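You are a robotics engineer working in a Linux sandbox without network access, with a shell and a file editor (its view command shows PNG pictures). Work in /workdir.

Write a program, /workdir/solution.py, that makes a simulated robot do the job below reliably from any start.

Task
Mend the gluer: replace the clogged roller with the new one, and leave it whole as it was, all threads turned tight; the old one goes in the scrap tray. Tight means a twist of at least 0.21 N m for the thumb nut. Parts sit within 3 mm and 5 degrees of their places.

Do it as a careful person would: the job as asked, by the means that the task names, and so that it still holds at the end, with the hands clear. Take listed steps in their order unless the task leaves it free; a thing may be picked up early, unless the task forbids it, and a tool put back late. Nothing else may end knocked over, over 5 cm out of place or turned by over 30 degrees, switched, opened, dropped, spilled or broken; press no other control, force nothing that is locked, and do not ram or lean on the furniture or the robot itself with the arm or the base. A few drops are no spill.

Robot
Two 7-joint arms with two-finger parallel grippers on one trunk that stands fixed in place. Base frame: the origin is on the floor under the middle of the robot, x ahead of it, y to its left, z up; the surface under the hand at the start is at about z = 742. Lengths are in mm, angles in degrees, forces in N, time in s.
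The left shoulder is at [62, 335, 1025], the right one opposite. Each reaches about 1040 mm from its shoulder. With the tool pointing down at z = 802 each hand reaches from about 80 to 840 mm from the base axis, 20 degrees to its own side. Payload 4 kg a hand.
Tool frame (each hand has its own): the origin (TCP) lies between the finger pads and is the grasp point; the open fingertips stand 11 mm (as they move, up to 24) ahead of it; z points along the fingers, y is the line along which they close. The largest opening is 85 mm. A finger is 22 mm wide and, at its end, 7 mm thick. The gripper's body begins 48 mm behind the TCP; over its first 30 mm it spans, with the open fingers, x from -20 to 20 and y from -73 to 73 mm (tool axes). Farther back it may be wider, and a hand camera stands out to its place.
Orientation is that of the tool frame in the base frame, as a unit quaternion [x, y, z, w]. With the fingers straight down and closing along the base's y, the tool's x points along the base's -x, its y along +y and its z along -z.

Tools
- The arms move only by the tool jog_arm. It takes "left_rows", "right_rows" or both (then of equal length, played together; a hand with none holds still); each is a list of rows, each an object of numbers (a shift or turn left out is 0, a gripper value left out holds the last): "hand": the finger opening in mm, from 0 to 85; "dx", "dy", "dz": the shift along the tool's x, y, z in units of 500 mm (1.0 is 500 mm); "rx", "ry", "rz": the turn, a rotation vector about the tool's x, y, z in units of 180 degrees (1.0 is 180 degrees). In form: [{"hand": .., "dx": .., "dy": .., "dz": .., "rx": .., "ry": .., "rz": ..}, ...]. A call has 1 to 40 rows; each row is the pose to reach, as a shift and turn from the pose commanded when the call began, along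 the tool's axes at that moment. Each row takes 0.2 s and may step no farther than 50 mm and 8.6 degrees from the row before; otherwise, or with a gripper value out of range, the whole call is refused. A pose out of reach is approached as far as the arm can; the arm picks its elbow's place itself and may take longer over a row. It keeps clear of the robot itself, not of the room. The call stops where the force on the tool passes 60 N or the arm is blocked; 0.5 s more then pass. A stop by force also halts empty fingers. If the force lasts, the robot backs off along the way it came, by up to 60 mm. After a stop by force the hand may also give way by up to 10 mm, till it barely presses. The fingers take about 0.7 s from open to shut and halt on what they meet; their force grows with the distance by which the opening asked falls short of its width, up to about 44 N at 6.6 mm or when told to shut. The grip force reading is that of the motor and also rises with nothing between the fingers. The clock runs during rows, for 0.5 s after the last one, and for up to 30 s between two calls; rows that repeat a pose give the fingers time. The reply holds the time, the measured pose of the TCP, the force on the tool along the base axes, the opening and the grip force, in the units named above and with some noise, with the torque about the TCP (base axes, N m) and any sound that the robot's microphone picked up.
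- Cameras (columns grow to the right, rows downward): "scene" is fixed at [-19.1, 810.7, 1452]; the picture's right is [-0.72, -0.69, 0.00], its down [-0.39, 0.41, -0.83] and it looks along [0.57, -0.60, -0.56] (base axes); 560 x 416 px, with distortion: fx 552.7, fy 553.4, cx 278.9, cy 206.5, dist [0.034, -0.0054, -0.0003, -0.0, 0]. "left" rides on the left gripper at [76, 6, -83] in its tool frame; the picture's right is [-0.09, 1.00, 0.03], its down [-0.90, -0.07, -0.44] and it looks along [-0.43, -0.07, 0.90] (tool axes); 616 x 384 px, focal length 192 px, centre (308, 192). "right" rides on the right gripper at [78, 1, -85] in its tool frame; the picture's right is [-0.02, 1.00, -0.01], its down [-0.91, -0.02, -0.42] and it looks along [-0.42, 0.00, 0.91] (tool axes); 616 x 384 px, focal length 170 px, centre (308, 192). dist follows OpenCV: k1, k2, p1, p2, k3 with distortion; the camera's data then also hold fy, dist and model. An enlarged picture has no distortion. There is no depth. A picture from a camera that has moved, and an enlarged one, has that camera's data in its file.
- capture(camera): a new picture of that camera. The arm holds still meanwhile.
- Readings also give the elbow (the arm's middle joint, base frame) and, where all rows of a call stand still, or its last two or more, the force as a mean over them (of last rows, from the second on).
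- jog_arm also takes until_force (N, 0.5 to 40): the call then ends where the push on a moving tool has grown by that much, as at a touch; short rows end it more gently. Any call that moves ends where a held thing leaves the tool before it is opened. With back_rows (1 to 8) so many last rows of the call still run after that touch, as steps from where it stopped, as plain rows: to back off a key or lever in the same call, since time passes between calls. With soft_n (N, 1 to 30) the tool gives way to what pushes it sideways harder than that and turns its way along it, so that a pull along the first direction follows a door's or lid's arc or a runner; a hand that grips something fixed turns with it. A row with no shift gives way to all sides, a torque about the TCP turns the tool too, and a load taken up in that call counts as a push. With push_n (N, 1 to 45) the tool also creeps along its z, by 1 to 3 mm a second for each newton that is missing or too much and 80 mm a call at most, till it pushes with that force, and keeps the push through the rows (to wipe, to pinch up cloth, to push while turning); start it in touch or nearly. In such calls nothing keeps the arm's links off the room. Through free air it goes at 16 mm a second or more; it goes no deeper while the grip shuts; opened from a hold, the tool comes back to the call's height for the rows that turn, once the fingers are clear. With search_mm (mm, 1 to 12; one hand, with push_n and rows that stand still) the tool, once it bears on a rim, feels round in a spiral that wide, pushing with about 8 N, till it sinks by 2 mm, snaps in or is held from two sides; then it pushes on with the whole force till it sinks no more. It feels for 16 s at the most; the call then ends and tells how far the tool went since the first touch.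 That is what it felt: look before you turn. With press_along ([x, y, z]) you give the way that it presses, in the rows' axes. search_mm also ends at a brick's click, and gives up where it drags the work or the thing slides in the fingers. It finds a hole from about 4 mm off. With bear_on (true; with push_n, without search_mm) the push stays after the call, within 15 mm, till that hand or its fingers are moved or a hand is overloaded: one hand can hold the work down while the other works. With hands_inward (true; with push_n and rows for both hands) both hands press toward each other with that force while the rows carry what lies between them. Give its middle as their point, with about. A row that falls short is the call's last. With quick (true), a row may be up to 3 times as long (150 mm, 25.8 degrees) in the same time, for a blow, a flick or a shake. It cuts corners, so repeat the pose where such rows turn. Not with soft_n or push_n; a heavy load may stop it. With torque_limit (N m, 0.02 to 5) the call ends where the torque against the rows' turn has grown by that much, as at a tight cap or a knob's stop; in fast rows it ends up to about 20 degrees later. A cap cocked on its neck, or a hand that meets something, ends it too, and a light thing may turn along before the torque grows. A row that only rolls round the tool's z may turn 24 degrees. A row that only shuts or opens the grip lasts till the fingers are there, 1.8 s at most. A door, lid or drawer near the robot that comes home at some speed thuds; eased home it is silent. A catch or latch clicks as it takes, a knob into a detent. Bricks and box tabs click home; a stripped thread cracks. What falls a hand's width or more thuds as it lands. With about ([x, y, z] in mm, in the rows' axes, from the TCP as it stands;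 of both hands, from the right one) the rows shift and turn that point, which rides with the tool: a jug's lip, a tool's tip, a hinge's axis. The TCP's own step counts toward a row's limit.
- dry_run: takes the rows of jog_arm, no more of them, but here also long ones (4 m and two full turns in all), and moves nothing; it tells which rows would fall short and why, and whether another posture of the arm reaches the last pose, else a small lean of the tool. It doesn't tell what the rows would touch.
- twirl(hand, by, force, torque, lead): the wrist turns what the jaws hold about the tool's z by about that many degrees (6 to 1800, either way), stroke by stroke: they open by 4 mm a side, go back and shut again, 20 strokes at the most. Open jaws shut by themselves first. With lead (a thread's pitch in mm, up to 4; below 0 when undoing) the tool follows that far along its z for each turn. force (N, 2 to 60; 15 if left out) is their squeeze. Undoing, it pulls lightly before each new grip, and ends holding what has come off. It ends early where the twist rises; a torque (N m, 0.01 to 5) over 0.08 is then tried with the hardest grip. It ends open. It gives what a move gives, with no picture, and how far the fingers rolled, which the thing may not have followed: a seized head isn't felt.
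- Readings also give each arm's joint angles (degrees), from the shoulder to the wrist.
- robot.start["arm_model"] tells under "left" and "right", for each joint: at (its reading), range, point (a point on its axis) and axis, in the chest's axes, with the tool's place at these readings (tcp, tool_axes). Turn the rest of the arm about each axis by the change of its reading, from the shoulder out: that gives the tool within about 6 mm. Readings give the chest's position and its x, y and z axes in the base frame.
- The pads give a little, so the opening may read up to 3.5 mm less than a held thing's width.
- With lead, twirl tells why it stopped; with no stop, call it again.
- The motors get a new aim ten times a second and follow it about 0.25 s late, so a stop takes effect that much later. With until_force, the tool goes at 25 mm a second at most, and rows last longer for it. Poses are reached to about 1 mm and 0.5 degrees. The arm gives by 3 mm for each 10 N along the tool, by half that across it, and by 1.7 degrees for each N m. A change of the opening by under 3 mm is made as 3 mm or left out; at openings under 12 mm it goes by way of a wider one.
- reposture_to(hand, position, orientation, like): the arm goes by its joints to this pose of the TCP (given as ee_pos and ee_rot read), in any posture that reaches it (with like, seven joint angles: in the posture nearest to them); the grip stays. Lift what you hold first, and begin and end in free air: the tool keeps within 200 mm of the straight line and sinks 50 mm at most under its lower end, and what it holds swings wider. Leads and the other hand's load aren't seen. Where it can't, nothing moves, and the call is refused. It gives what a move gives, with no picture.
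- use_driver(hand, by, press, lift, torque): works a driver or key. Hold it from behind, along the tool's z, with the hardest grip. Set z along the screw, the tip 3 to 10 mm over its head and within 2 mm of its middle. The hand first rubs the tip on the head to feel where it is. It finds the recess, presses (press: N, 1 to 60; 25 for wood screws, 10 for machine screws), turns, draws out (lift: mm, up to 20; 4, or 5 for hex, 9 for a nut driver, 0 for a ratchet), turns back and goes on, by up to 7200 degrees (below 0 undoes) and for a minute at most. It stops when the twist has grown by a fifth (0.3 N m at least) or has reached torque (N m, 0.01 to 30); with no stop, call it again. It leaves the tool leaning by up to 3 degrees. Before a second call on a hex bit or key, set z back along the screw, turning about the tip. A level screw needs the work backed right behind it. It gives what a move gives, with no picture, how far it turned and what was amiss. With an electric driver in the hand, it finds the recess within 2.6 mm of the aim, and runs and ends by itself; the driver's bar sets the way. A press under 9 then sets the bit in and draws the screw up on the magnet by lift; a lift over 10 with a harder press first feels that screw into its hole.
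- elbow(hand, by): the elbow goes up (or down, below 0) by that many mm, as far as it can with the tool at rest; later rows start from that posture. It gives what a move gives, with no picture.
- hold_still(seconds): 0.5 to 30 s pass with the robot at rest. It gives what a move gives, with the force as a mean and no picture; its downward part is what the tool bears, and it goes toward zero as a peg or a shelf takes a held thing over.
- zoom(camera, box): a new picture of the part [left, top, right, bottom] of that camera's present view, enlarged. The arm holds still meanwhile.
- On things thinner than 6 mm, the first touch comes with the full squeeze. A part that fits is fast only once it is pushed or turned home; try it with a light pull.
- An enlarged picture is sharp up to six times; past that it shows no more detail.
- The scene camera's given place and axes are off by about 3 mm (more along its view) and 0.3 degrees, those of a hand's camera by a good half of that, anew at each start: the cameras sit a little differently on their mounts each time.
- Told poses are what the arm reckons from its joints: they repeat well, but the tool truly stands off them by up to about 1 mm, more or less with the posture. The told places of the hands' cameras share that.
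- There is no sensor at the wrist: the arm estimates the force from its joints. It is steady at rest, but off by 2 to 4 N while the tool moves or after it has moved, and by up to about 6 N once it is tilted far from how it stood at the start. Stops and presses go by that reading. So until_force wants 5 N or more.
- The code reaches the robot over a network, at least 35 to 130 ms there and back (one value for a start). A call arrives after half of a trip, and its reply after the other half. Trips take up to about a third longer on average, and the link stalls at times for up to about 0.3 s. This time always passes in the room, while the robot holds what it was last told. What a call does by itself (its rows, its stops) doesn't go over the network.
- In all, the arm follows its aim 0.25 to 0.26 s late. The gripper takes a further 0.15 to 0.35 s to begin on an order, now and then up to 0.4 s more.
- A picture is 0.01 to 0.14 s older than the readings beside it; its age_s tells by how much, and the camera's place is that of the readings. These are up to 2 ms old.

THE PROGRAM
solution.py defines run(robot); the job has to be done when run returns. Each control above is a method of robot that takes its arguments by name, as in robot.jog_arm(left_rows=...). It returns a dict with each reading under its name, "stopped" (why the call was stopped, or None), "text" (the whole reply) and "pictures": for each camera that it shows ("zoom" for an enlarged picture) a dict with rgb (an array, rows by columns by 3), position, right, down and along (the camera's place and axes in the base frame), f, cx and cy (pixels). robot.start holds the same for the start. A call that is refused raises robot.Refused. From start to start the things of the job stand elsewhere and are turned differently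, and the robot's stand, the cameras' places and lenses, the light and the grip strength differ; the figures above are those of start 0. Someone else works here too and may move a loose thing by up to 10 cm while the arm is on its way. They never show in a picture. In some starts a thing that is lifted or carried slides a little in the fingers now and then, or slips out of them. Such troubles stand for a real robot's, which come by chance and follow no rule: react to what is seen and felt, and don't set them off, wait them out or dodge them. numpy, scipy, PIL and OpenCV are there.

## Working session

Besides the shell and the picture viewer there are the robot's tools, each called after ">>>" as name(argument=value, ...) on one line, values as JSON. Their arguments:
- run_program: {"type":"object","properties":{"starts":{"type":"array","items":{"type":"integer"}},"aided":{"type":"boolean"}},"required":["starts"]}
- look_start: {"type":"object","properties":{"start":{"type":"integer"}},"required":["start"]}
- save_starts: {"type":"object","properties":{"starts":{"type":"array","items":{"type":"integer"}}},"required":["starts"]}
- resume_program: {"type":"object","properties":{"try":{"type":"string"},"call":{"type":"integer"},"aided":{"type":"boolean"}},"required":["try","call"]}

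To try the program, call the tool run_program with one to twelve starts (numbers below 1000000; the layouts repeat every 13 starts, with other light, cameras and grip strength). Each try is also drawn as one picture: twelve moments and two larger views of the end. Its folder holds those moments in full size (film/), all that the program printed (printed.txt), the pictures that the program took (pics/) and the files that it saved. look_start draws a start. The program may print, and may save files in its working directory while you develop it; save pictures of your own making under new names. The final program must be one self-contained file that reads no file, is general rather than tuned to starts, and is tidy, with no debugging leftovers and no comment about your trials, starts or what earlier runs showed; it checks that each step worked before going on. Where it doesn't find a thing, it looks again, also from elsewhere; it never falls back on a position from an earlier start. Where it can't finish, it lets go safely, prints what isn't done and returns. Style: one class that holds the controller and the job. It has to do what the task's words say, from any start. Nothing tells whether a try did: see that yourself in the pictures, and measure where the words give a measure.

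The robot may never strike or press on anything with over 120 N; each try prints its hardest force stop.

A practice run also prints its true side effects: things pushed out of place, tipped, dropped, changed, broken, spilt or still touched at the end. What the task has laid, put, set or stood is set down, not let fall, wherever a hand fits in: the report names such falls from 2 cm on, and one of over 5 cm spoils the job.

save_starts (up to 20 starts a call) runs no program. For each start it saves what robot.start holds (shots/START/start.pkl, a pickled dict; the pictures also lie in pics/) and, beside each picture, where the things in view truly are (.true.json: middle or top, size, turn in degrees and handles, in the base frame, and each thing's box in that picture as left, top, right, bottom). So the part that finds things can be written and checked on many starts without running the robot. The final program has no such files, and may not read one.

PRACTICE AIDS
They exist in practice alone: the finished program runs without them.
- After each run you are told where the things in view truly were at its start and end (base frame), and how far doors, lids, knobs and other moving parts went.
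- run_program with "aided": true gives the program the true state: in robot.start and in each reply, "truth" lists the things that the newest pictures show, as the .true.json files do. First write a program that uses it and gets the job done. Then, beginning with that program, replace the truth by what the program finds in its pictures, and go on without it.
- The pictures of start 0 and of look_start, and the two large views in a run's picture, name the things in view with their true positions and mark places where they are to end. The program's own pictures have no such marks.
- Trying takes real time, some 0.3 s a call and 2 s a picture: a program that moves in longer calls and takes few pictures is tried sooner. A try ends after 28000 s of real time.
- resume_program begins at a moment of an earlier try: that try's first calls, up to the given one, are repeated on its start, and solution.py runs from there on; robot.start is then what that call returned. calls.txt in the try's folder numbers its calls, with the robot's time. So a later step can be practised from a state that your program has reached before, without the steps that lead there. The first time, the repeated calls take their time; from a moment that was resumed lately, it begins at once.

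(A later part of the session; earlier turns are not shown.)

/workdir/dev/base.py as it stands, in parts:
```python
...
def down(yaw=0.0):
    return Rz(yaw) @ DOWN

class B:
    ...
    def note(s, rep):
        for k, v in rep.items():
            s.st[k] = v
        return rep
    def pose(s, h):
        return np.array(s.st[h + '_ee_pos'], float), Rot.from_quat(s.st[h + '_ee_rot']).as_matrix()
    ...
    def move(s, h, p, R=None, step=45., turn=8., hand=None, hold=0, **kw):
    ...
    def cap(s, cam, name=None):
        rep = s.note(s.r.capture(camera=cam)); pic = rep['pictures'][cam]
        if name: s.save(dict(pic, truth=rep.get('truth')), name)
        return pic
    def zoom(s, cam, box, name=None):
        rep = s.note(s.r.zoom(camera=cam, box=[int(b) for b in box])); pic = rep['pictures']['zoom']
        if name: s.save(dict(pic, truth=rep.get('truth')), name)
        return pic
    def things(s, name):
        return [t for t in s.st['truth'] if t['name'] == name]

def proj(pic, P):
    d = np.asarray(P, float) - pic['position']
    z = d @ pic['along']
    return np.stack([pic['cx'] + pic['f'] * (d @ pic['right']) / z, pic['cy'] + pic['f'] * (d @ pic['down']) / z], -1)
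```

```bash
cd /workdir; ls -R runs/002_start0 | head -100; head -c 5000 runs/002_start0/printed.txt; cat runs/002_start0/calls.txt | cut -c1-200
```

```text
runs/002_start0:
calls.txt
film
film.png
g0.pkl
g0.png
g1.pkl
g1.png
g2.pkl
g2.png
g3.pkl
g3.png
g4.pkl
g4.png
g5.pkl
g5.png
l0.pkl
l0.png
l1.pkl
l1.png
l2.pkl
l2.png
l30.pkl
l30.png
l31.pkl
l31.png
leaf0.pkl
leaf0.png
pics
printed.txt
sc.pkl
sc.png
solution.py
z0.pkl
z0.png
z1.pkl
z1.png
z2.pkl
z2.png
z3.pkl
z3.png
z4.pkl
z4.png
z5.pkl
z5.png

runs/002_start0/film:
00_0s.png
01_0s.png
02_6s.png
03_6s.png
04_12s.png
05_12s.png
06_17s.png
07_17s.png
08_23s.png
09_23s.png
10_25s.png
11_25s.png

runs/002_start0/pics:
000_left.json
000_left.png
000_right.json
000_right.png
000_scene.json
000_scene.png
001_zoom.json
001_zoom.png
002_zoom.json
002_zoom.png
005_left.json
005_left.png
006_zoom.json
006_zoom.png
009_left.json
009_left.png
010_zoom.json
010_zoom.png
011_zoom.json
011_zoom.png
013_left.json
013_left.png
014_zoom.json
014_zoom.png
017_left.json
017_left.png
018_zoom.json
018_zoom.png
020_left.json
020_left.png
021_zoom.json
021_zoom.png
024_left.json
024_left.png
025_zoom.json
025_zoom.png
029_left.json
029_left.png
030_zoom.json
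[{'name': 'new roller', 'centre': [411.0, 304.0, 763.0], 'size': [166.0, 41.0, 41.0], 'yaw': -180.0, 'tilt': 0, 'foot_top_z': [742.0, 784.0]}, {'name': 'pressure roller', 'centre': [450.0, 155.0, 833.0], 'size': [166.0, 41.0, 41.0], 'yaw': -90.0, 'tilt': 1, 'foot_top_z': [812.0, 854.0]}, {'name': 'spacer block', 'centre': [451.0, 68.0, 811.0], 'size': [41.0, 28.0, 25.0], 'yaw': -90.0, 'tilt': 0, 'foot_top_z': [799.0, 823.0]}, {'name': 'spacer block', 'centre': [450.0, 242.0, 811.0], 'size': [41.0, 28.0, 25.0], 'yaw': 90.0, 'tilt': 0, 'foot_top_z': [799.0, 823.0]}, {'name': 'bridge bar', 'centre': [451.0, 155.0, 858.0], 'size': [174.0, 117.0, 30.0], 'yaw': -90.0, 'tilt': 0, 'foot_top_z': [843.0, 873.0]}, {'name': 'thumb nut', 'centre': [496.0, 78.0, 860.0], 'size': [27.0, 27.0, 19.0], 'yaw': -90.0, 'tilt': 0, 'foot_top_z': [850.0, 869.0]}, {'name': 'thumb nut', 'centre': [405.0, 231.0, 861.0], 'size': [27.0, 27.0, 19.0], 'yaw': -1.0, 'tilt': 0, 'foot_top_z': [852.0, 871.0]}, {'name': 'clogged roller', 'centre': [451.0, 155.0, 789.0], 'size': [166.0, 41.0, 41.0], 'yaw': -90.0, 'tilt': 1, 'foot_top_z': [768.0, 811.0]}, {'name': 'scrap tray', 'top': [522.0, -133.0, 746.0], 'size': [220.0, 116.0], 'yaw': -101.0}, {'name': 'roller cradle', 'centre': [498.0, 482.0, 748.0], 'size': [113.0, 202.0, 11.0], 'yaw': -101.0, 'tilt': 180, 'foot_top_z': [742.0, 753.0]}, {'name': 'scrap tray', 'centre': [522.0, -133.0, 761.0], 'size': [231.0, 129.0, 38.0], 'yaw': -101.0, 'tilt': 0, 'foot_top_z': [742.0, 780.0]}, {'name': 'leaflet', 'centre': [739.0, 380.0, 866.0], 'size': [393.0, 180.0, 248.0], 'yaw': -91.0, 'tilt': 0, 'foot_top_z': [742.0, 991.0]}]
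['Refused', 'start']
{'position': array([ -19.1,  810.7, 1452. ]), 'right': array([-0.721, -0.693,  0.   ]), 'down': array([-0.3901,  0.4059, -0.8265]), 'along': array([ 0.5727, -0.5959, -0.5629]), 'f': 1528.3, 'cx': 138.9, 'cy': 45.5, 'age_s': 0.091, 'rgb': (414, 560, 3)}
2.77 times; it has an f, cx and cy of its own
right move [ 373 -300 1100] err [ 0.6  1.  -0.3] [0.   0.11 0.11] F [0.4, 0.1, 0.7] [-0.14, 0.04, -0.03] w 85.3 0.1 stop None t 2.6
left move [ 520  380 1050] err [-0.5  0.3 -0.3] [-0.14 -0.02  0.08] F [0.7, 1.2, 1.5] [-0.12, 0.17, -0.14] w 85.3 0.1 stop None t 4.1
left move [ 480  380 1100] err [-0.3  0.4 -0.3] [ 0.26 -0.03  0.  ] F [-0.8, 0.7, 2.0] [-0.18, 0.09, 0.18] w 85.3 0.0 stop None t 5.9
left move [511. 155. 930.] err [-0.1  0.5 -0.7] [0.   0.23 0.11] F [0.0, 1.4, 0.6] [-0.37, 0.21, 0.09] w 85.3 0.1 stop None t 10.4
{'position': array([ 436.1,  160.4, 1012. ]), 'right': array([ 0.0882,  0.9956, -0.0313]), 'down': array([ 0.8973, -0.0659,  0.4366]), 'along': array([ 0.4326, -0.0665, -0.8991]), 'f': 335.1, 'cx': 306.3, 'cy': 322.9, 'age_s': 0.099, 'rgb': (384, 616, 3)}
left move [391. 155. 930.] err [-0.5  0.4  0.2] [-0.23  0.    0.11] F [1.2, 1.8, -1.4] [-0.2, 0.4, 0.07] w 85.3 0.1 stop None t 11.8
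{'position': array([ 315.8,  160.2, 1013.1]), 'right': array([ 0.0889,  0.9955, -0.0321]), 'down': array([ 0.8961, -0.066 ,  0.4389]), 'along': array([ 0.4348, -0.0678, -0.898 ]), 'f': 335.1, 'cx': 290.5, 'cy': 130.9, 'age_s': 0.09, 'rgb': (384, 616, 3)}
left move [451. 225. 930.] err [0.2 0.2 0. ] [ 0.16  0.   -0.  ] F [1.9, -0.5, 0.1] [-0.06, 0.32, 0.12] w 85.3 0.0 stop None t 15.0
{'position': array([ 455.8,  300.2, 1013. ]), 'right': array([ 0.9955, -0.0902, -0.0287]), 'down': array([-0.0686, -0.8967,  0.4373]), 'along': array([-0.0652, -0.4334, -0.8988]), 'f': 335.1, 'cx': 288.8, 'cy': 118.7, 'age_s': 0.106, 'rgb': (384, 616, 3)}
left move [451.  75. 930.] err [ 0.1  0.8 -0.3] [ 0.  0. -0.] F [1.4, 1.1, 0.2] [-0.24, 0.4, 0.23] w 85.3 0.0 stop None t 17.3
{'position': array([ 455.8,  150.7, 1012.5]), 'right': array([ 0.9955, -0.0893, -0.0301]), 'down': array([-0.0671, -0.8958,  0.4393]), 'along': array([-0.0661, -0.4353, -0.8979]), 'f': 364.9, 'cx': 308.0, 'cy': 365.0, 'age_s': 0.077, 'rgb': (384, 616, 3)}
left move [451. 155. 960.] err [-0.2  0.   0.3] [ 0.   -0.23 -0.23] F [-0.2, 1.1, 1.1] [-0.32, -0.12, 0.14] w 85.3 0.0 stop None t 21.1
left move [451.  85. 930.] err [ 0.4 44.1 18.7] [  0.17   0.17 -56.17] F [0.5, -0.7, 2.1] [0.06, 0.15, 0.21] w 85.3 0.1 stop None t 23.0
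{'position': array([ 386.6,   91.5, 1031.7]), 'right': array([-0.4789,  0.8775, -0.0264]), 'down': array([0.783 , 0.4405, 0.4392]), 'along': array([ 0.397 ,  0.1896, -0.8981]), 'f': 335.1, 'cx': 262.6, 'cy': 207.7, 'age_s': 0.109, 'rgb': (384, 616, 3)}
left move [421. 125. 930.] err [46.7 51.2 18.3] [ -0.22  -0.09 -56.25] F [0.5, -1.3, -0.3] [0.09, 0.0, 0.06] w 85.3 0.0 stop None t 24.9
{'position': array([ 395.3,  195.8, 1031.3]), 'right': array([ 0.2814,  0.959 , -0.0327]), 'down': array([ 0.8654, -0.2388,  0.4406]), 'along': array([ 0.4148, -0.1523, -0.8971]), 'f': 335.1, 'cx': 335.9, 'cy': 242.6, 'age_s': 0.108, 'rgb': (384, 616, 3)}
1 0.1 s zoom
2 0.1 s zoom
3 2.6 s jog_arm
4 4.1 s jog_arm
5 4.1 s capture
6 4.2 s zoom
7 5.9 s jog_arm
8 5.9 s capture
9 6.0 s zoom
10 6.1 s zoom
11 10.4 s jog_arm
12 10.4 s capture
13 10.5 s zoom
14 11.8 s jog_arm
15 11.9 s capture
16 12.0 s zoom
17 15.0 s jog_arm
18 15.1 s capture
19 15.2 s zoom
20 17.3 s jog_arm
21 17.4 s capture
22 17.4 s zoom
23 21.1 s jog_arm
24 23.0 s jog_arm
25 23.0 s capture
26 23.1 s zoom
27 24.9 s jog_arm
28 24.9 s capture
29 25.0 s zoom
```

```bash
cd /workdir; cat > dev/m.py <<'EOF'
import sys, cv2, numpy as np
# montage: m.py out cols scale files...
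out, cols, sc = sys.argv[1], int(sys.argv[2]), float(sys.argv[3])
ims = []
for f in sys.argv[4:]:
    im = cv2.imread(f)
    im = cv2.resize(im, None, fx=sc, fy=sc, interpolation=cv2.INTER_CUBIC if sc > 1 else cv2.INTER_AREA)
    cv2.putText(im, '/'.join(f.split('/')[-3:]).replace('.png','').replace('runs/','').replace('pics/',''), (4, 14), 0, 0.45, (0, 255, 255), 1)
    ims.append(im)
H = max(i.shape[0] for i in ims); W = max(i.shape[1] for i in ims)
rows = -(-len(ims) // cols)
M = np.zeros((rows * H, cols * W, 3), np.uint8)
for k, im in enumerate(ims):
    M[(k // cols) * H:(k // cols) * H + im.shape[0], (k % cols) * W:(k % cols) * W + im.shape[1]] = im
cv2.imwrite(out, M)
EOF
R=runs/002_start0; python3 dev/m.py v/a.png 2 1.5 $R/l30.png $R/l31.png $R/leaf0.png $R/sc.png; python3 dev/m.py v/b.png 2 1.5 $R/z?.png
```

```text
(no output)
```

View /workdir/v/a.png

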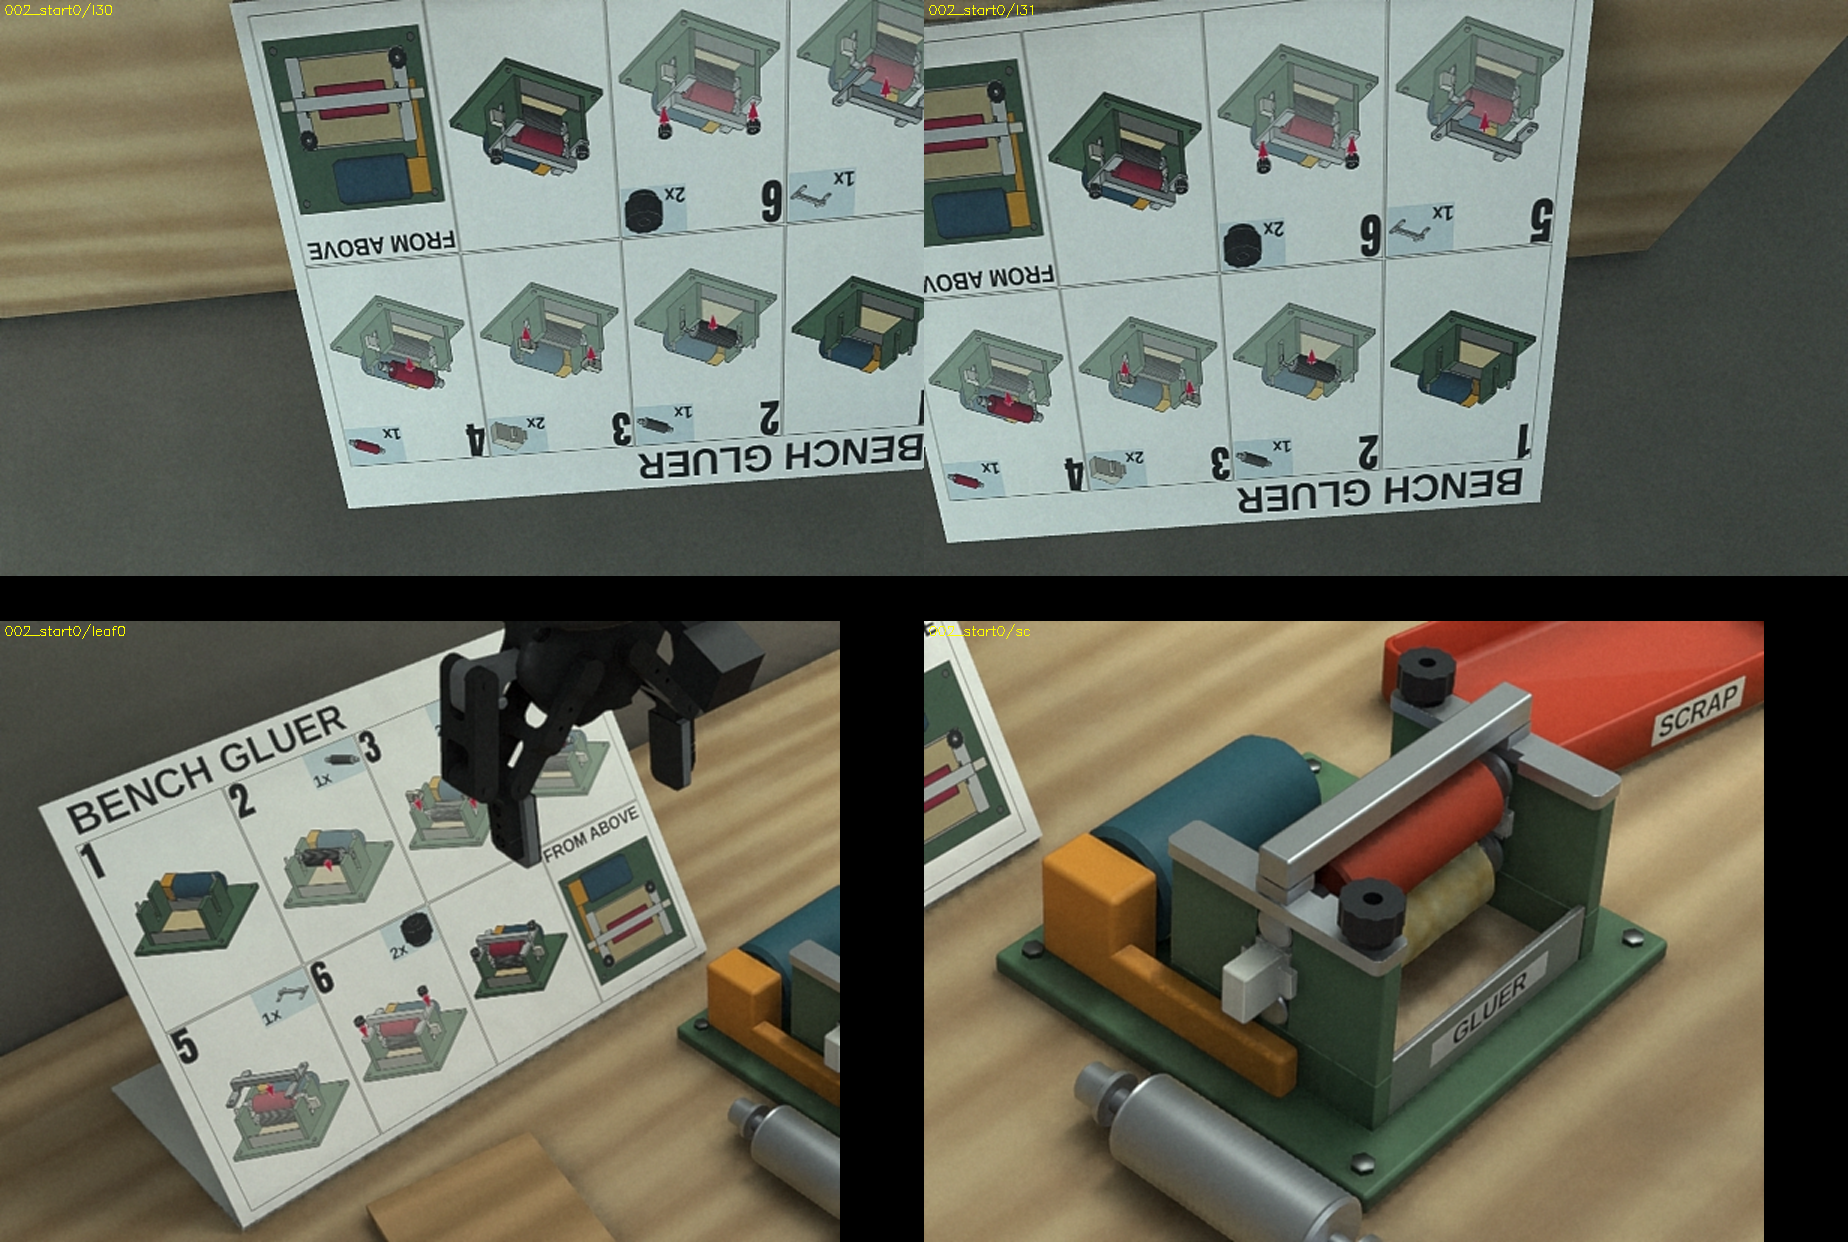

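View /workdir/v/b.png

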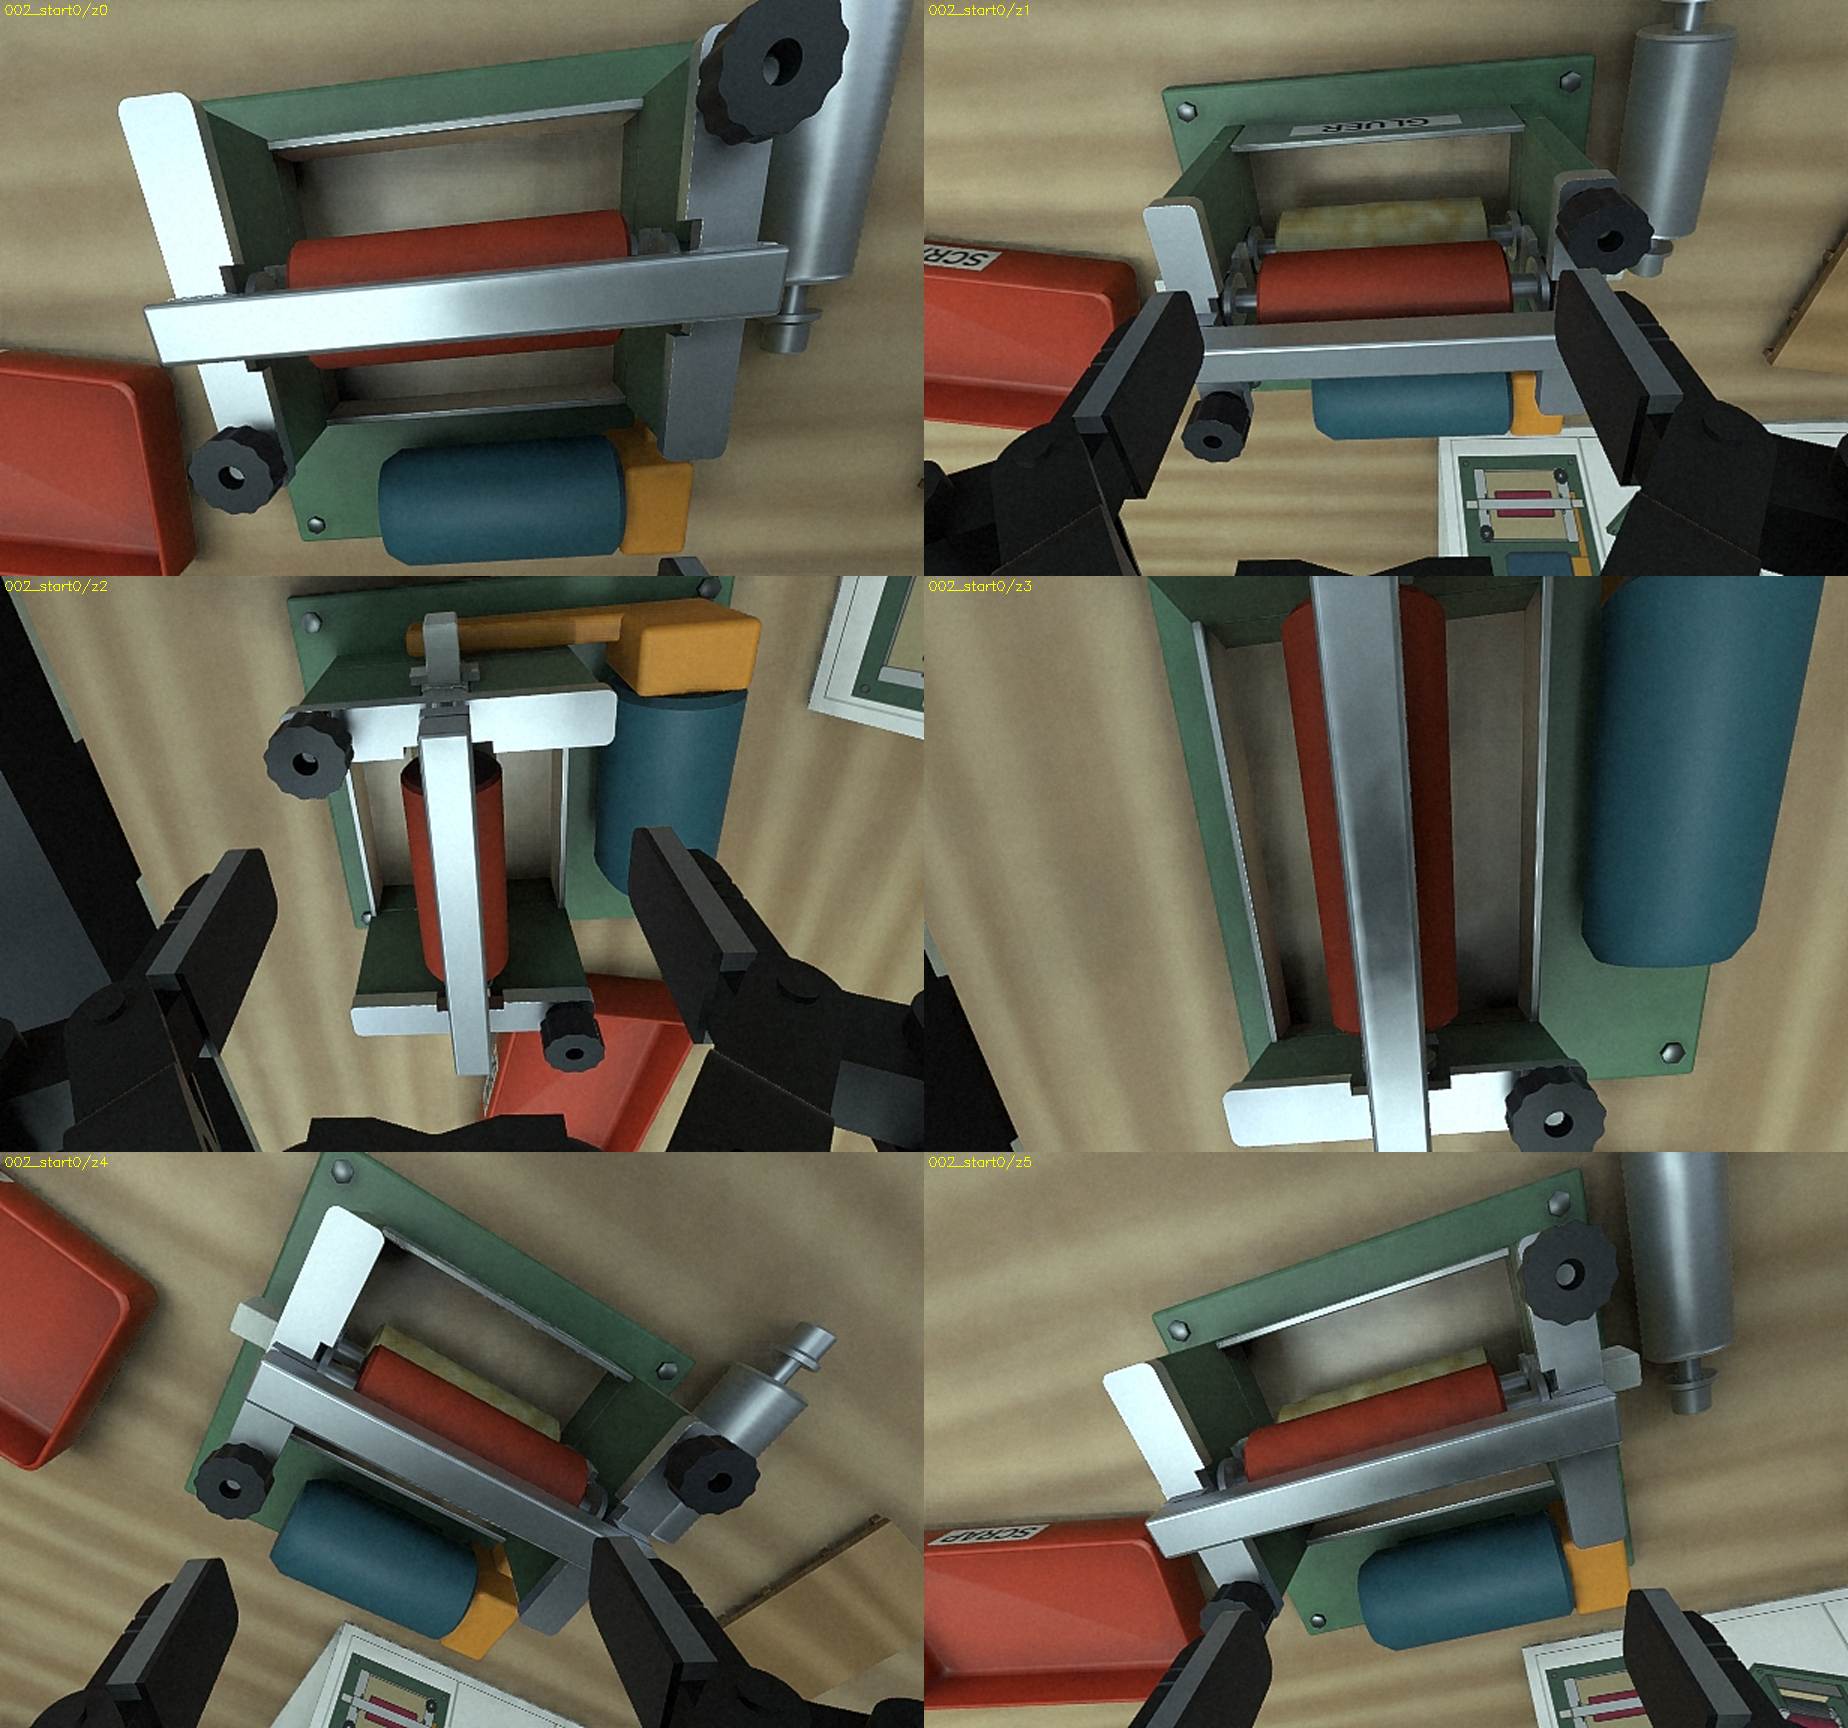

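```bash
cd /workdir; python3 -c "
import pickle,numpy as np
from scipy.spatial.transform import Rotation as Rot
np.set_printoptions(precision=2,suppress=True,linewidth=200)
for i in range(20):
    s=pickle.load(open(f'shots/{i}/start.pkl','rb'))
    print(i,s['left_joint angles'],s['right_joint angles'],s['chest position'])
    for h in ('left','right'):
        p=s['pictures'][h]; R=Rot.from_quat(s[h+'_ee_rot']).as_matrix()
        print('    ',h,R.T@(p['position']-s[h+'_ee_pos']),R.T@p['along'],R.T@p['right'],p['f'],p['rgb'].shape,p.get('dist'), s[h+'_ee_rot'])
"
cat > dev/e2.py <<'EOF'
def run(robot):
    b = B(robot)
    b.move('right', [373,-300,1100], down(0))
    n=np.array([405,231,861.])
    h='left'
    b.move(h, n+[0,0,60], down(-90), hand=50)
    p=b.cap(h,'a0'); u=proj(p,n); b.zoom(h,[u[0]-51,u[1]-32,u[0]+51,u[1]+32],'a1')
    b.move(h, n+[0,0,16], down(-90), step=15)
    p=b.cap(h,'a2')
    sc=robot.start['pictures']['scene']; u=proj(sc,n); box=[u[0]-46,u[1]-35,u[0]+46,u[1]+35]
    b.zoom('scene',box,'a3')
    rep=b.note(robot.twirl(hand=h,by=-1800,force=30,lead=-1.0))
    print(rep['text']); print({k:v for k,v in rep.items() if k not in('text','truth')})
    b.zoom('scene',box,'a4')
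    p=b.cap(h,'a5')
    print(b.things('thumb nut'))
EOF
cat dev/base.py dev/e2.py > solution.py
```

```text
0 [25.2, 16.4, 56.0, 86.5, -13.5, 84.3, -148.9] [40.0, 15.6, -3.2, 78.5, 0.9, 86.0, 136.9] [0.1, 0.1, 1024.8]
     left [ 74.71   4.92 -82.69] [-0.44 -0.07  0.9 ] [-0.09  1.    0.03] 192.0 (384, 616, 3) None [0.001, 1.0, 0.001, 0.0]
     right [ 76.3   -0.27 -84.6 ] [-0.42  0.    0.91] [-0.02  1.   -0.01] 169.6 (384, 616, 3) None [0.0, 1.0, -0.001, 0.0]
1 [-18.0, 6.7, -37.6, 89.9, 4.1, 84.8, 160.2] [34.4, 7.1, -1.1, 80.0, 0.1, 93.0, 144.5] [-0.2, 0.1, 1024.9]
     left [ 83.    3.2 -86.5] [-0.5  -0.06  0.86] [0.06 0.99 0.1 ] 200.3 (384, 616, 3) None [0.0, 1.0, 0.0, 0.0]
     right [ 81.5    0.26 -85.8 ] [-0.45  0.02  0.89] [0.08 1.   0.01] 166.8 (384, 616, 3) None [-0.001, 1.0, 0.0, 0.0]
2 [43.1, 12.0, 4.7, 73.9, -1.0, 94.1, 141.3] [-50.0, 33.9, -87.6, 90.2, 33.9, 88.5, 141.9] [0.0, 0.1, 1024.7]
     left [ 79.3   -0.14 -82.6 ] [-0.36 -0.07  0.93] [0.03 1.   0.09] 173.0 (384, 616, 3) None [-0.001, 1.0, 0.0, 0.0]
     right [ 73.     0.72 -86.2 ] [-0.43  0.03  0.9 ] [-0.06  1.   -0.06] 190.2 (384, 616, 3) None [-0.001, 1.0, 0.001, 0.0]
3 [-34.5, 16.4, -51.2, 82.5, 12.6, 87.2, 163.7] [36.1, 9.0, -1.1, 79.0, 0.2, 91.9, 142.9] [-0.0, -0.1, 1024.7]
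     left [ 71.91  -2.72 -80.29] [-0.49 -0.04  0.87] [0.01 1.   0.05] 168.7 (384, 616, 3) None [-0.001, 1.0, -0.001, 0.0]
     right [ 80.52   1.76 -86.46] [-0.48  0.05  0.87] [-0.01  1.   -0.06] 196.5 (384, 616, 3) None [-0.001, 1.0, 0.0, 0.001]
4 [-8.8, 27.2, -40.2, 79.8, 17.4, 79.4, 148.6] [-5.8, 29.3, -41.4, 75.2, 19.1, 82.4, 145.6] [0.2, 0.1, 1024.7]
     left [ 82.67  -2.27 -86.43] [-0.48  0.04  0.88] [-0.05  1.   -0.07] 180.8 (384, 616, 3) None [0.001, 1.0, 0.0, -0.001]
     right [ 74.1   0.8 -84.5] [-0.37  0.01  0.93] [-0.01  1.   -0.01] 167.8 (384, 616, 3) None [0.0, 1.0, 0.0, 0.0]
5 [-3.4, 2.6, 22.0, 82.1, -1.0, 95.5, -154.7] [49.4, 22.8, 2.3, 78.3, -0.8, 78.8, 133.0] [0.0, 0.1, 1024.9]
     left [ 79.    2.3 -83.8] [-0.48 -0.03  0.88] [-0.06  1.   -0.  ] 196.8 (384, 616, 3) None [0.0, 1.0, 0.0, 0.0]
     right [ 78.97  -3.67 -84.62] [-0.47  0.05  0.88] [ 0.06  1.   -0.03] 199.5 (384, 616, 3) None [-0.001, 1.0, 0.001, 0.002]
6 [-6.1, 15.1, -39.4, 79.3, 9.6, 88.9, 147.5] [-4.3, 17.5, -42.3, 72.3, 11.7, 94.5, 144.3] [-0.1, -0.1, 1025.0]
     left [ 76.34  -6.75 -85.15] [-0.42  0.02  0.91] [-0.01  1.   -0.03] 166.7 (384, 616, 3) None [-0.001, 1.0, 0.0, 0.001]
     right [ 76.8  -4.3 -81.7] [-0.4   0.01  0.92] [-0.08  1.   -0.05] 187.8 (384, 616, 3) None [0.0, 1.0, 0.0, 0.0]
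7 [-5.3, 28.8, 38.8, 71.3, -17.6, 85.8, -138.1] [51.2, 26.5, 0.1, 72.5, -0.1, 81.0, 128.9] [0.0, 0.0, 1024.9]
     left [ 81.2  -4.5 -82.5] [-0.42 -0.05  0.91] [0.04 1.   0.08] 160.2 (384, 616, 3) None [0.0, 1.0, 0.0, 0.0]
     right [ 76.5   -2.25 -85.5 ] [-0.46  0.    0.89] [-0.06  1.   -0.04] 189.7 (384, 616, 3) None [-0.001, 1.0, 0.0, 0.0]
8 [22.4, 14.0, 46.7, 79.3, -10.1, 90.9, -156.6] [40.9, 17.8, -4.0, 80.9, 1.3, 81.4, 135.0] [0.0, -0.1, 1024.8]
     left [ 81.83   3.   -83.66] [-0.5   0.07  0.86] [ 0.04  1.   -0.06] 187.9 (384, 616, 3) None [0.0, 1.0, 0.0, 0.001]
     right [ 77.9   4.9 -84.5] [-0.49  0.04  0.87] [ 0.02  1.   -0.03] 193.5 (384, 616, 3) None [0.0, 1.0, 0.0, 0.0]
9 [2.5, 6.1, 27.0, 79.6, -2.8, 94.9, -155.9] [51.6, 26.5, 0.4, 70.8, -0.2, 82.7, 128.8] [0.1, 0.0, 1024.8]
     left [ 76.8  -4.4 -83. ] [-0.46 -0.05  0.89] [-0.1  1.   0. ] 177.4 (384, 616, 3) None [0.0, 1.0, 0.0, 0.0]
     right [ 78.2   2.1 -79.9] [-0.43 -0.03  0.9 ] [-0.07  1.    0.  ] 191.7 (384, 616, 3) None [0.0, 1.0, 0.0, 0.0]
10 [1.2, 16.7, -32.6, 83.2, 9.0, 82.8, 146.1] [-11.6, 12.6, -41.6, 78.0, 8.4, 92.5, 151.1] [0.0, 0.1, 1024.8]
     left [ 75.09   4.85 -80.2 ] [-0.45  0.05  0.89] [-0.02  1.   -0.06] 164.5 (384, 616, 3) None [-0.001, 1.0, 0.0, 0.0]
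     right [ 79.13   4.96 -81.16] [-0.39  0.01  0.92] [0.1  0.99 0.03] 161.9 (384, 616, 3) None [-0.001, 1.0, 0.0, 0.001]
11 [21.9, 13.2, 55.3, 77.5, -10.9, 94.7, -148.3] [47.6, 20.7, 1.5, 74.5, -0.5, 84.8, 133.8] [0.1, 0.0, 1025.0]
     left [ 75.5   -1.65 -85.  ] [-0.42  0.03  0.91] [-0.07  1.   -0.07] 200.1 (384, 616, 3) None [0.001, 1.0, 0.0, 0.0]
     right [ 77.41   3.12 -86.79] [-0.42 -0.06  0.91] [-0.01  1.    0.06] 160.9 (384, 616, 3) None [0.001, 1.0, 0.001, 0.0]
12 [-55.8, 24.5, -99.2, 86.8, 24.3, 96.7, 138.8] [8.8, 20.7, -30.3, 77.8, 10.3, 84.2, 141.5] [-0.2, 0.1, 1025.0]
     left [ 79.43  -4.7  -82.96] [-0.4   0.04  0.91] [ 0.02  1.   -0.04] 197.4 (384, 616, 3) None [0.0, 1.0, 0.0, 0.001]
     right [ 77.2  -3.6 -80.6] [-0.38 -0.04  0.92] [-0.06  1.    0.02] 178.3 (384, 616, 3) None [0.0, 1.0, 0.0, 0.0]
13 [22.7, 11.0, 42.6, 84.9, -7.5, 86.9, -160.2] [39.6, 14.7, -2.9, 72.6, 0.8, 92.7, 137.6] [0.1, 0.1, 1024.7]
     left [ 74.83  -3.4  -82.95] [-0.5   0.06  0.86] [-0.01  1.   -0.07] 188.9 (384, 616, 3) None [0.0, 1.0, 0.0, 0.001]
     right [ 77.3   -4.57 -85.49] [-0.5   0.05  0.86] [0.11 0.99 0.  ] 168.2 (384, 616, 3) None [0.0, 1.0, -0.001, 0.0]
14 [-43.6, 35.6, -87.5, 84.3, 35.6, 93.1, 138.8] [4.5, 16.5, -29.3, 79.5, 8.1, 86.1, 146.6] [0.0, -0.0, 1024.7]
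     left [ 79.91  -3.31 -84.29] [-0.44 -0.06  0.9 ] [0.   1.   0.07] 187.0 (384, 616, 3) None [-0.001, 1.0, -0.001, 0.0]
     right [ 73.7   0.6 -84.9] [-0.42  0.03  0.91] [-0.06  1.   -0.06] 192.6 (384, 616, 3) None [0.0, 1.0, 0.0, 0.0]
15 [12.9, 20.4, -25.7, 73.7, 8.7, 87.8, 142.6] [127.2, -25.1, 83.5, 93.4, 25.2, 89.5, 135.6] [0.1, 0.1, 1025.0]
     left [ 76.6   2.7 -80.1] [-0.47  0.01  0.88] [ 0.02  1.   -0.  ] 172.2 (384, 616, 3) None [0.0, 1.0, 0.0, 0.0]
     right [ 80.99  -3.44 -85.69] [-0.44 -0.    0.9 ] [0.01 1.   0.01] 181.3 (384, 616, 3) None [-0.001, 1.0, 0.0, 0.003]
16 [-36.6, 25.5, -65.1, 87.3, 23.2, 81.9, 150.5] [36.7, 16.5, -8.1, 82.6, 2.3, 81.1, 135.3] [-0.0, 0.1, 1024.7]
     left [ 80.27  -1.9  -82.92] [-0.39 -0.04  0.92] [0.02 1.   0.05] 179.0 (384, 616, 3) None [0.0, 1.0, 0.0, 0.002]
     right [ 73.1   1.  -79.9] [-0.4   0.06  0.91] [-0.01  1.   -0.07] 163.6 (384, 616, 3) None [0.0, 1.0, 0.0, 0.0]
17 [-35.9, 24.5, -81.9, 85.6, 24.3, 90.6, 134.9] [-12.2, 12.2, -41.5, 78.8, 8.1, 92.0, 151.6] [0.1, -0.2, 1024.9]
     left [ 76.23   0.85 -85.15] [-0.42 -0.01  0.91] [0.03 1.   0.02] 182.2 (384, 616, 3) None [-0.001, 1.0, 0.0, 0.001]
     right [ 78.89   4.06 -86.  ] [-0.4  -0.06  0.92] [0.01 1.   0.07] 185.8 (384, 616, 3) None [-0.001, 1.0, 0.0, 0.0]
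18 [4.1, 12.9, 25.5, 85.3, -5.6, 83.0, -158.5] [44.1, 17.0, 0.5, 72.0, -0.2, 91.0, 136.4] [-0.2, -0.1, 1024.9]
     left [ 74.54   3.9  -80.35] [-0.43  0.    0.9 ] [0.06 1.   0.02] 198.6 (384, 616, 3) None [0.0, 1.0, 0.0, 0.001]
     right [ 70.76  -6.8  -79.66] [-0.47  0.06  0.88] [ 0.05  1.   -0.04] 163.2 (384, 616, 3) None [0.0, 1.0, 0.0, -0.001]
19 [13.0, 18.5, -21.9, 78.2, 6.8, 84.6, 145.5] [-16.8, 19.5, -55.0, 87.5, 16.1, 81.4, 140.9] [0.1, 0.1, 1024.8]
     left [ 77.9    0.04 -80.9 ] [-0.36 -0.    0.93] [-0.  1.  0.] 171.9 (384, 616, 3) None [0.001, 1.0, 0.0, 0.0]
     right [ 75.9   3.7 -84.6] [-0.38  0.04  0.92] [-0.07  0.99 -0.07] 165.9 (384, 616, 3) None [0.0, 1.0, 0.0, 0.0]
```

>>> run_program(starts=[0], aided=true)

```text
start 0: the program ran to its end; ended at 84 s after 10 calls; force stops 0; side effects: the hand isn't clear of gr bridge; picture: runs/003_start0/film.png
truly, at the start (base frame, mm): new roller middle [411.0, 304.0, 763.0], turned -180.0 degrees; pressure roller middle [450.0, 155.0, 833.0], turned -90.0 degrees; spacer block middle [451.0, 68.0, 811.0], turned -90.0 degrees; spacer block middle [450.0, 242.0, 811.0], turned 90.0 degrees; bridge bar middle [451.0, 155.0, 858.0], turned -90.0 degrees; thumb nut middle [496.0, 78.0, 860.0], turned -90.0 degrees; thumb nut middle [405.0, 231.0, 861.0], turned -1.0 degrees; clogged roller middle [451.0, 155.0, 789.0], turned -90.0 degrees; scrap tray top [522.0, -133.0, 746.0], turned -101.0 degrees; roller cradle middle [498.0, 482.0, 748.0], turned -101.0 degrees; scrap tray middle [522.0, -133.0, 761.0], turned -101.0 degrees; leaflet middle [739.0, 380.0, 866.0], turned -91.0 degrees
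truly, at the end (base frame, mm): new roller middle [411.0, 304.0, 763.0], turned -180.0 degrees; pressure roller middle [450.0, 155.0, 833.0], turned -90.0 degrees; spacer block middle [451.0, 68.0, 811.0], turned -90.0 degrees; spacer block middle [450.0, 242.0, 811.0], turned 90.0 degrees; bridge bar middle [451.0, 155.0, 858.0], turned -90.0 degrees; thumb nut middle [496.0, 78.0, 860.0], turned -90.0 degrees; thumb nut middle [405.0, 231.0, 864.0], turned 119.0 degrees; clogged roller middle [451.0, 155.0, 789.0], turned -90.0 degrees; scrap tray top [522.0, -133.0, 746.0], turned -101.0 degrees; roller cradle middle [498.0, 482.0, 748.0], turned -101.0 degrees; leaflet middle [739.0, 380.0, 866.0], turned -91.0 degrees; scrap tray middle [522.0, -133.0, 761.0], turned -101.0 degrees
right move [ 373 -300 1100] err [ 0.2  0.5 -0.6] [0.   0.11 0.11] F [0.1, 0.3, -0.1] [-0.06, -0.06, -0.09] w 85.3 0.1 stop None t 2.5
left move [405. 231. 921.] err [-0.3  0.1 -0.3] [0.   0.   0.08] F [0.1, 0.2, -0.4] [-0.37, -0.05, 0.12] w 50.4 0.1 stop None t 5.6
left move [405. 231. 877.] err [-1.  -0.1 -0.4] [0.   0.   0.16] F [-2.8, 0.4, 3.8] [-0.15, 0.0, 0.17] w 50.0 0.1 stop None t 6.9
clock: 84.3
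left_ee_pos: [405.3, 231.8, 881.1]
left_ee_rot: [-0.257, 0.966, 0.002, 0.003]
left_force: [1.1, -1.4, -1.2]
left_mean force: [1.06, -1.1, -1.33]
left_moment: [0.1, 0.4, 0.06]
left_grip_width: 39.2
left_grasp_force: 0.0
left_joint angles: [67.9, 40.4, 79.9, 118.7, -46.2, 61.9, -175.1]
left_elbow: [174.1, 76.8, 1341.0]
right_ee_pos: [373.7, -299.5, 1100.0]
right_ee_rot: [0.0, 1.0, 0.0, -0.001]
right_force: [0.4, -0.1, -0.6]
right_mean force: [0.32, -0.1, -0.53]
right_moment: [0.03, -0.12, -0.05]
right_grip_width: 85.3
right_grasp_force: 0.0
right_joint angles: [14.9, 0.2, 9.6, 96.4, 0.0, 83.5, 174.7]
right_elbow: [64.0, -335.0, 1445.8]
chest position: [0.1, 0.1, 1024.8]
chest axes: [[1.0, 0.0, 0.0], [0.0, 1.0, 0.0], [0.0, 0.0, 1.0]]
fingers rolled: -840.0
strokes: 6
{'stopped': None, 'clock': 84.3, 'left_ee_pos': [405.3, 231.8, 881.1], 'left_ee_rot': [-0.257, 0.966, 0.002, 0.003], 'left_force': [1.1, -1.4, -1.2], 'left_mean force': [1.06, -1.1, -1.33], 'left_moment': [0.1, 0.4, 0.06], 'left_grip_width': 39.2, 'left_grasp_force': 0.0, 'left_joint angles': [67.9, 40.4, 79.9, 118.7, -46.2, 61.9, -175.1], 'left_elbow': [174.1, 76.8, 1341.0], 'right_ee_pos': [373.7, -299.5, 1100.0], 'right_ee_rot': [0.0, 1.0, 0.0, -0.001], 'right_force': [0.4, -0.1, -0.6], 'right_mean force': [0.32, -0.1, -0.53], 'right_moment': [0.03, -0.12, -0.05], 'right_grip_width': 85.3, 'right_grasp_force': 0.0, 'right_joint angles': [14.9, 0.2, 9.6, 96.4, 0.0, 83.5, 174.7], 'right_elbow': [64.0, -335.0, 1445.8], 'chest position': [0.1, 0.1, 1024.8], 'chest axes': [[1.0, 0.0, 0.0], [0.0, 1.0, 0.0], [0.0, 0.0, 1.0]], 'fingers rolled': -840.0, 'strokes': 6, 'pictures': {}}
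[{'name': 'thumb nut', 'centre': [496.0, 78.0, 860.0], 'size': [27.0, 27.0, 19.0], 'yaw': -90.0, 'tilt': 0, 'foot_top_z': [850.0, 869.0]}, {'name': 'thumb nut', 'centre': [405.0, 231.0, 864.0], 'size': [27.0, 27.0, 19.0], 'yaw': 119.0, 'tilt': 0, 'foot_top_z': [855.0, 874.0]}]
```

```bash
cd /workdir; R=runs/003_start0; python3 dev/m.py v/a.png 3 1 $R/a?.png
```

```text
(no output)
```

View /workdir/v/a.png

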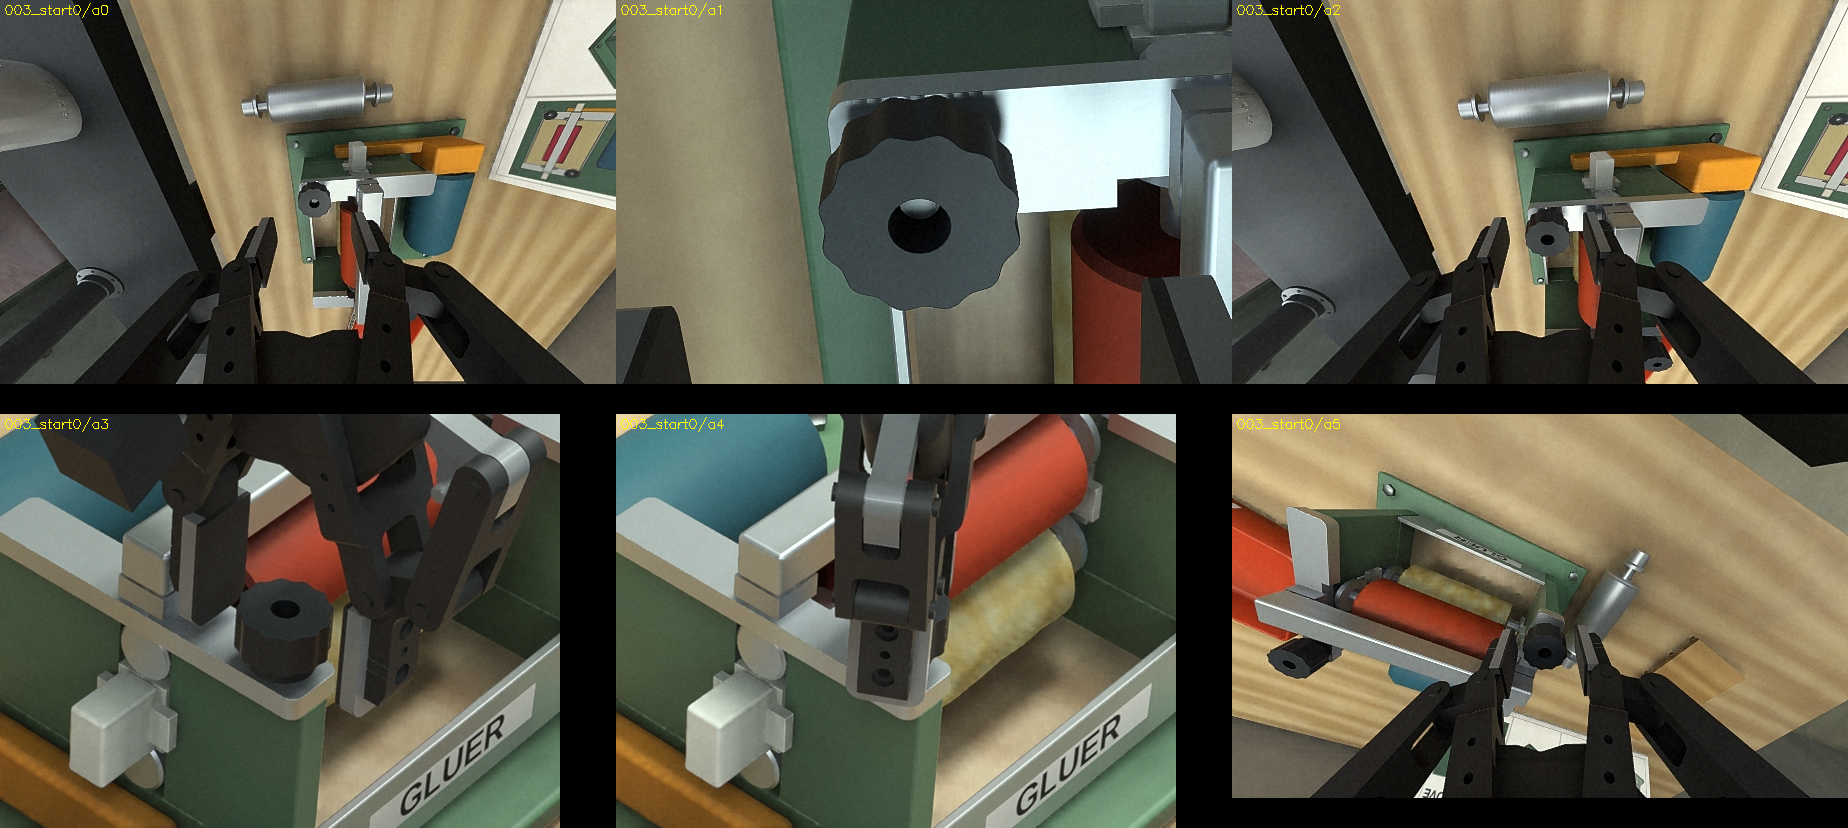

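```bash
cd /workdir; cat > dev/e3.py <<'EOF'
def short(rep,h):
    return {k:v for k,v in rep.items() if k not in('text','truth','pictures','arm_model') and not k.startswith('chest') and not k.startswith('right' if h=='left' else 'left')}
def run(robot):
    b = B(robot)
    h='left'
    n=np.array([405,231,861.])
    sc=b.cap('scene'); u=proj(sc,n); box=[u[0]-46,u[1]-35,u[0]+46,u[1]+35]
    for i in range(3):
        rep=b.note(robot.twirl(hand=h,by=-1800,force=30,lead=-1.5))
        print(short(rep,h))
        b.zoom('scene',box,f'a{i}')
        print(b.things('thumb nut'))
        if rep['left_grip_width']<30: break
    b.cmd[h]=b.pose(h)
    p=b.cap(h,'a5')
    b.move(h,b.cmd[h][0]+[0,0,30],step=5,until_force=8)
    b.zoom('scene',box,f'a6')
    p=b.cap(h,'a7')
    u=proj(p,n); b.zoom(h,[u[0]-77,u[1]-28,u[0]+77,u[1]+68],'a8')
    print(b.things('thumb nut'))
EOF
cat dev/base.py dev/e3.py > solution.py
```

```text
(no output)
```

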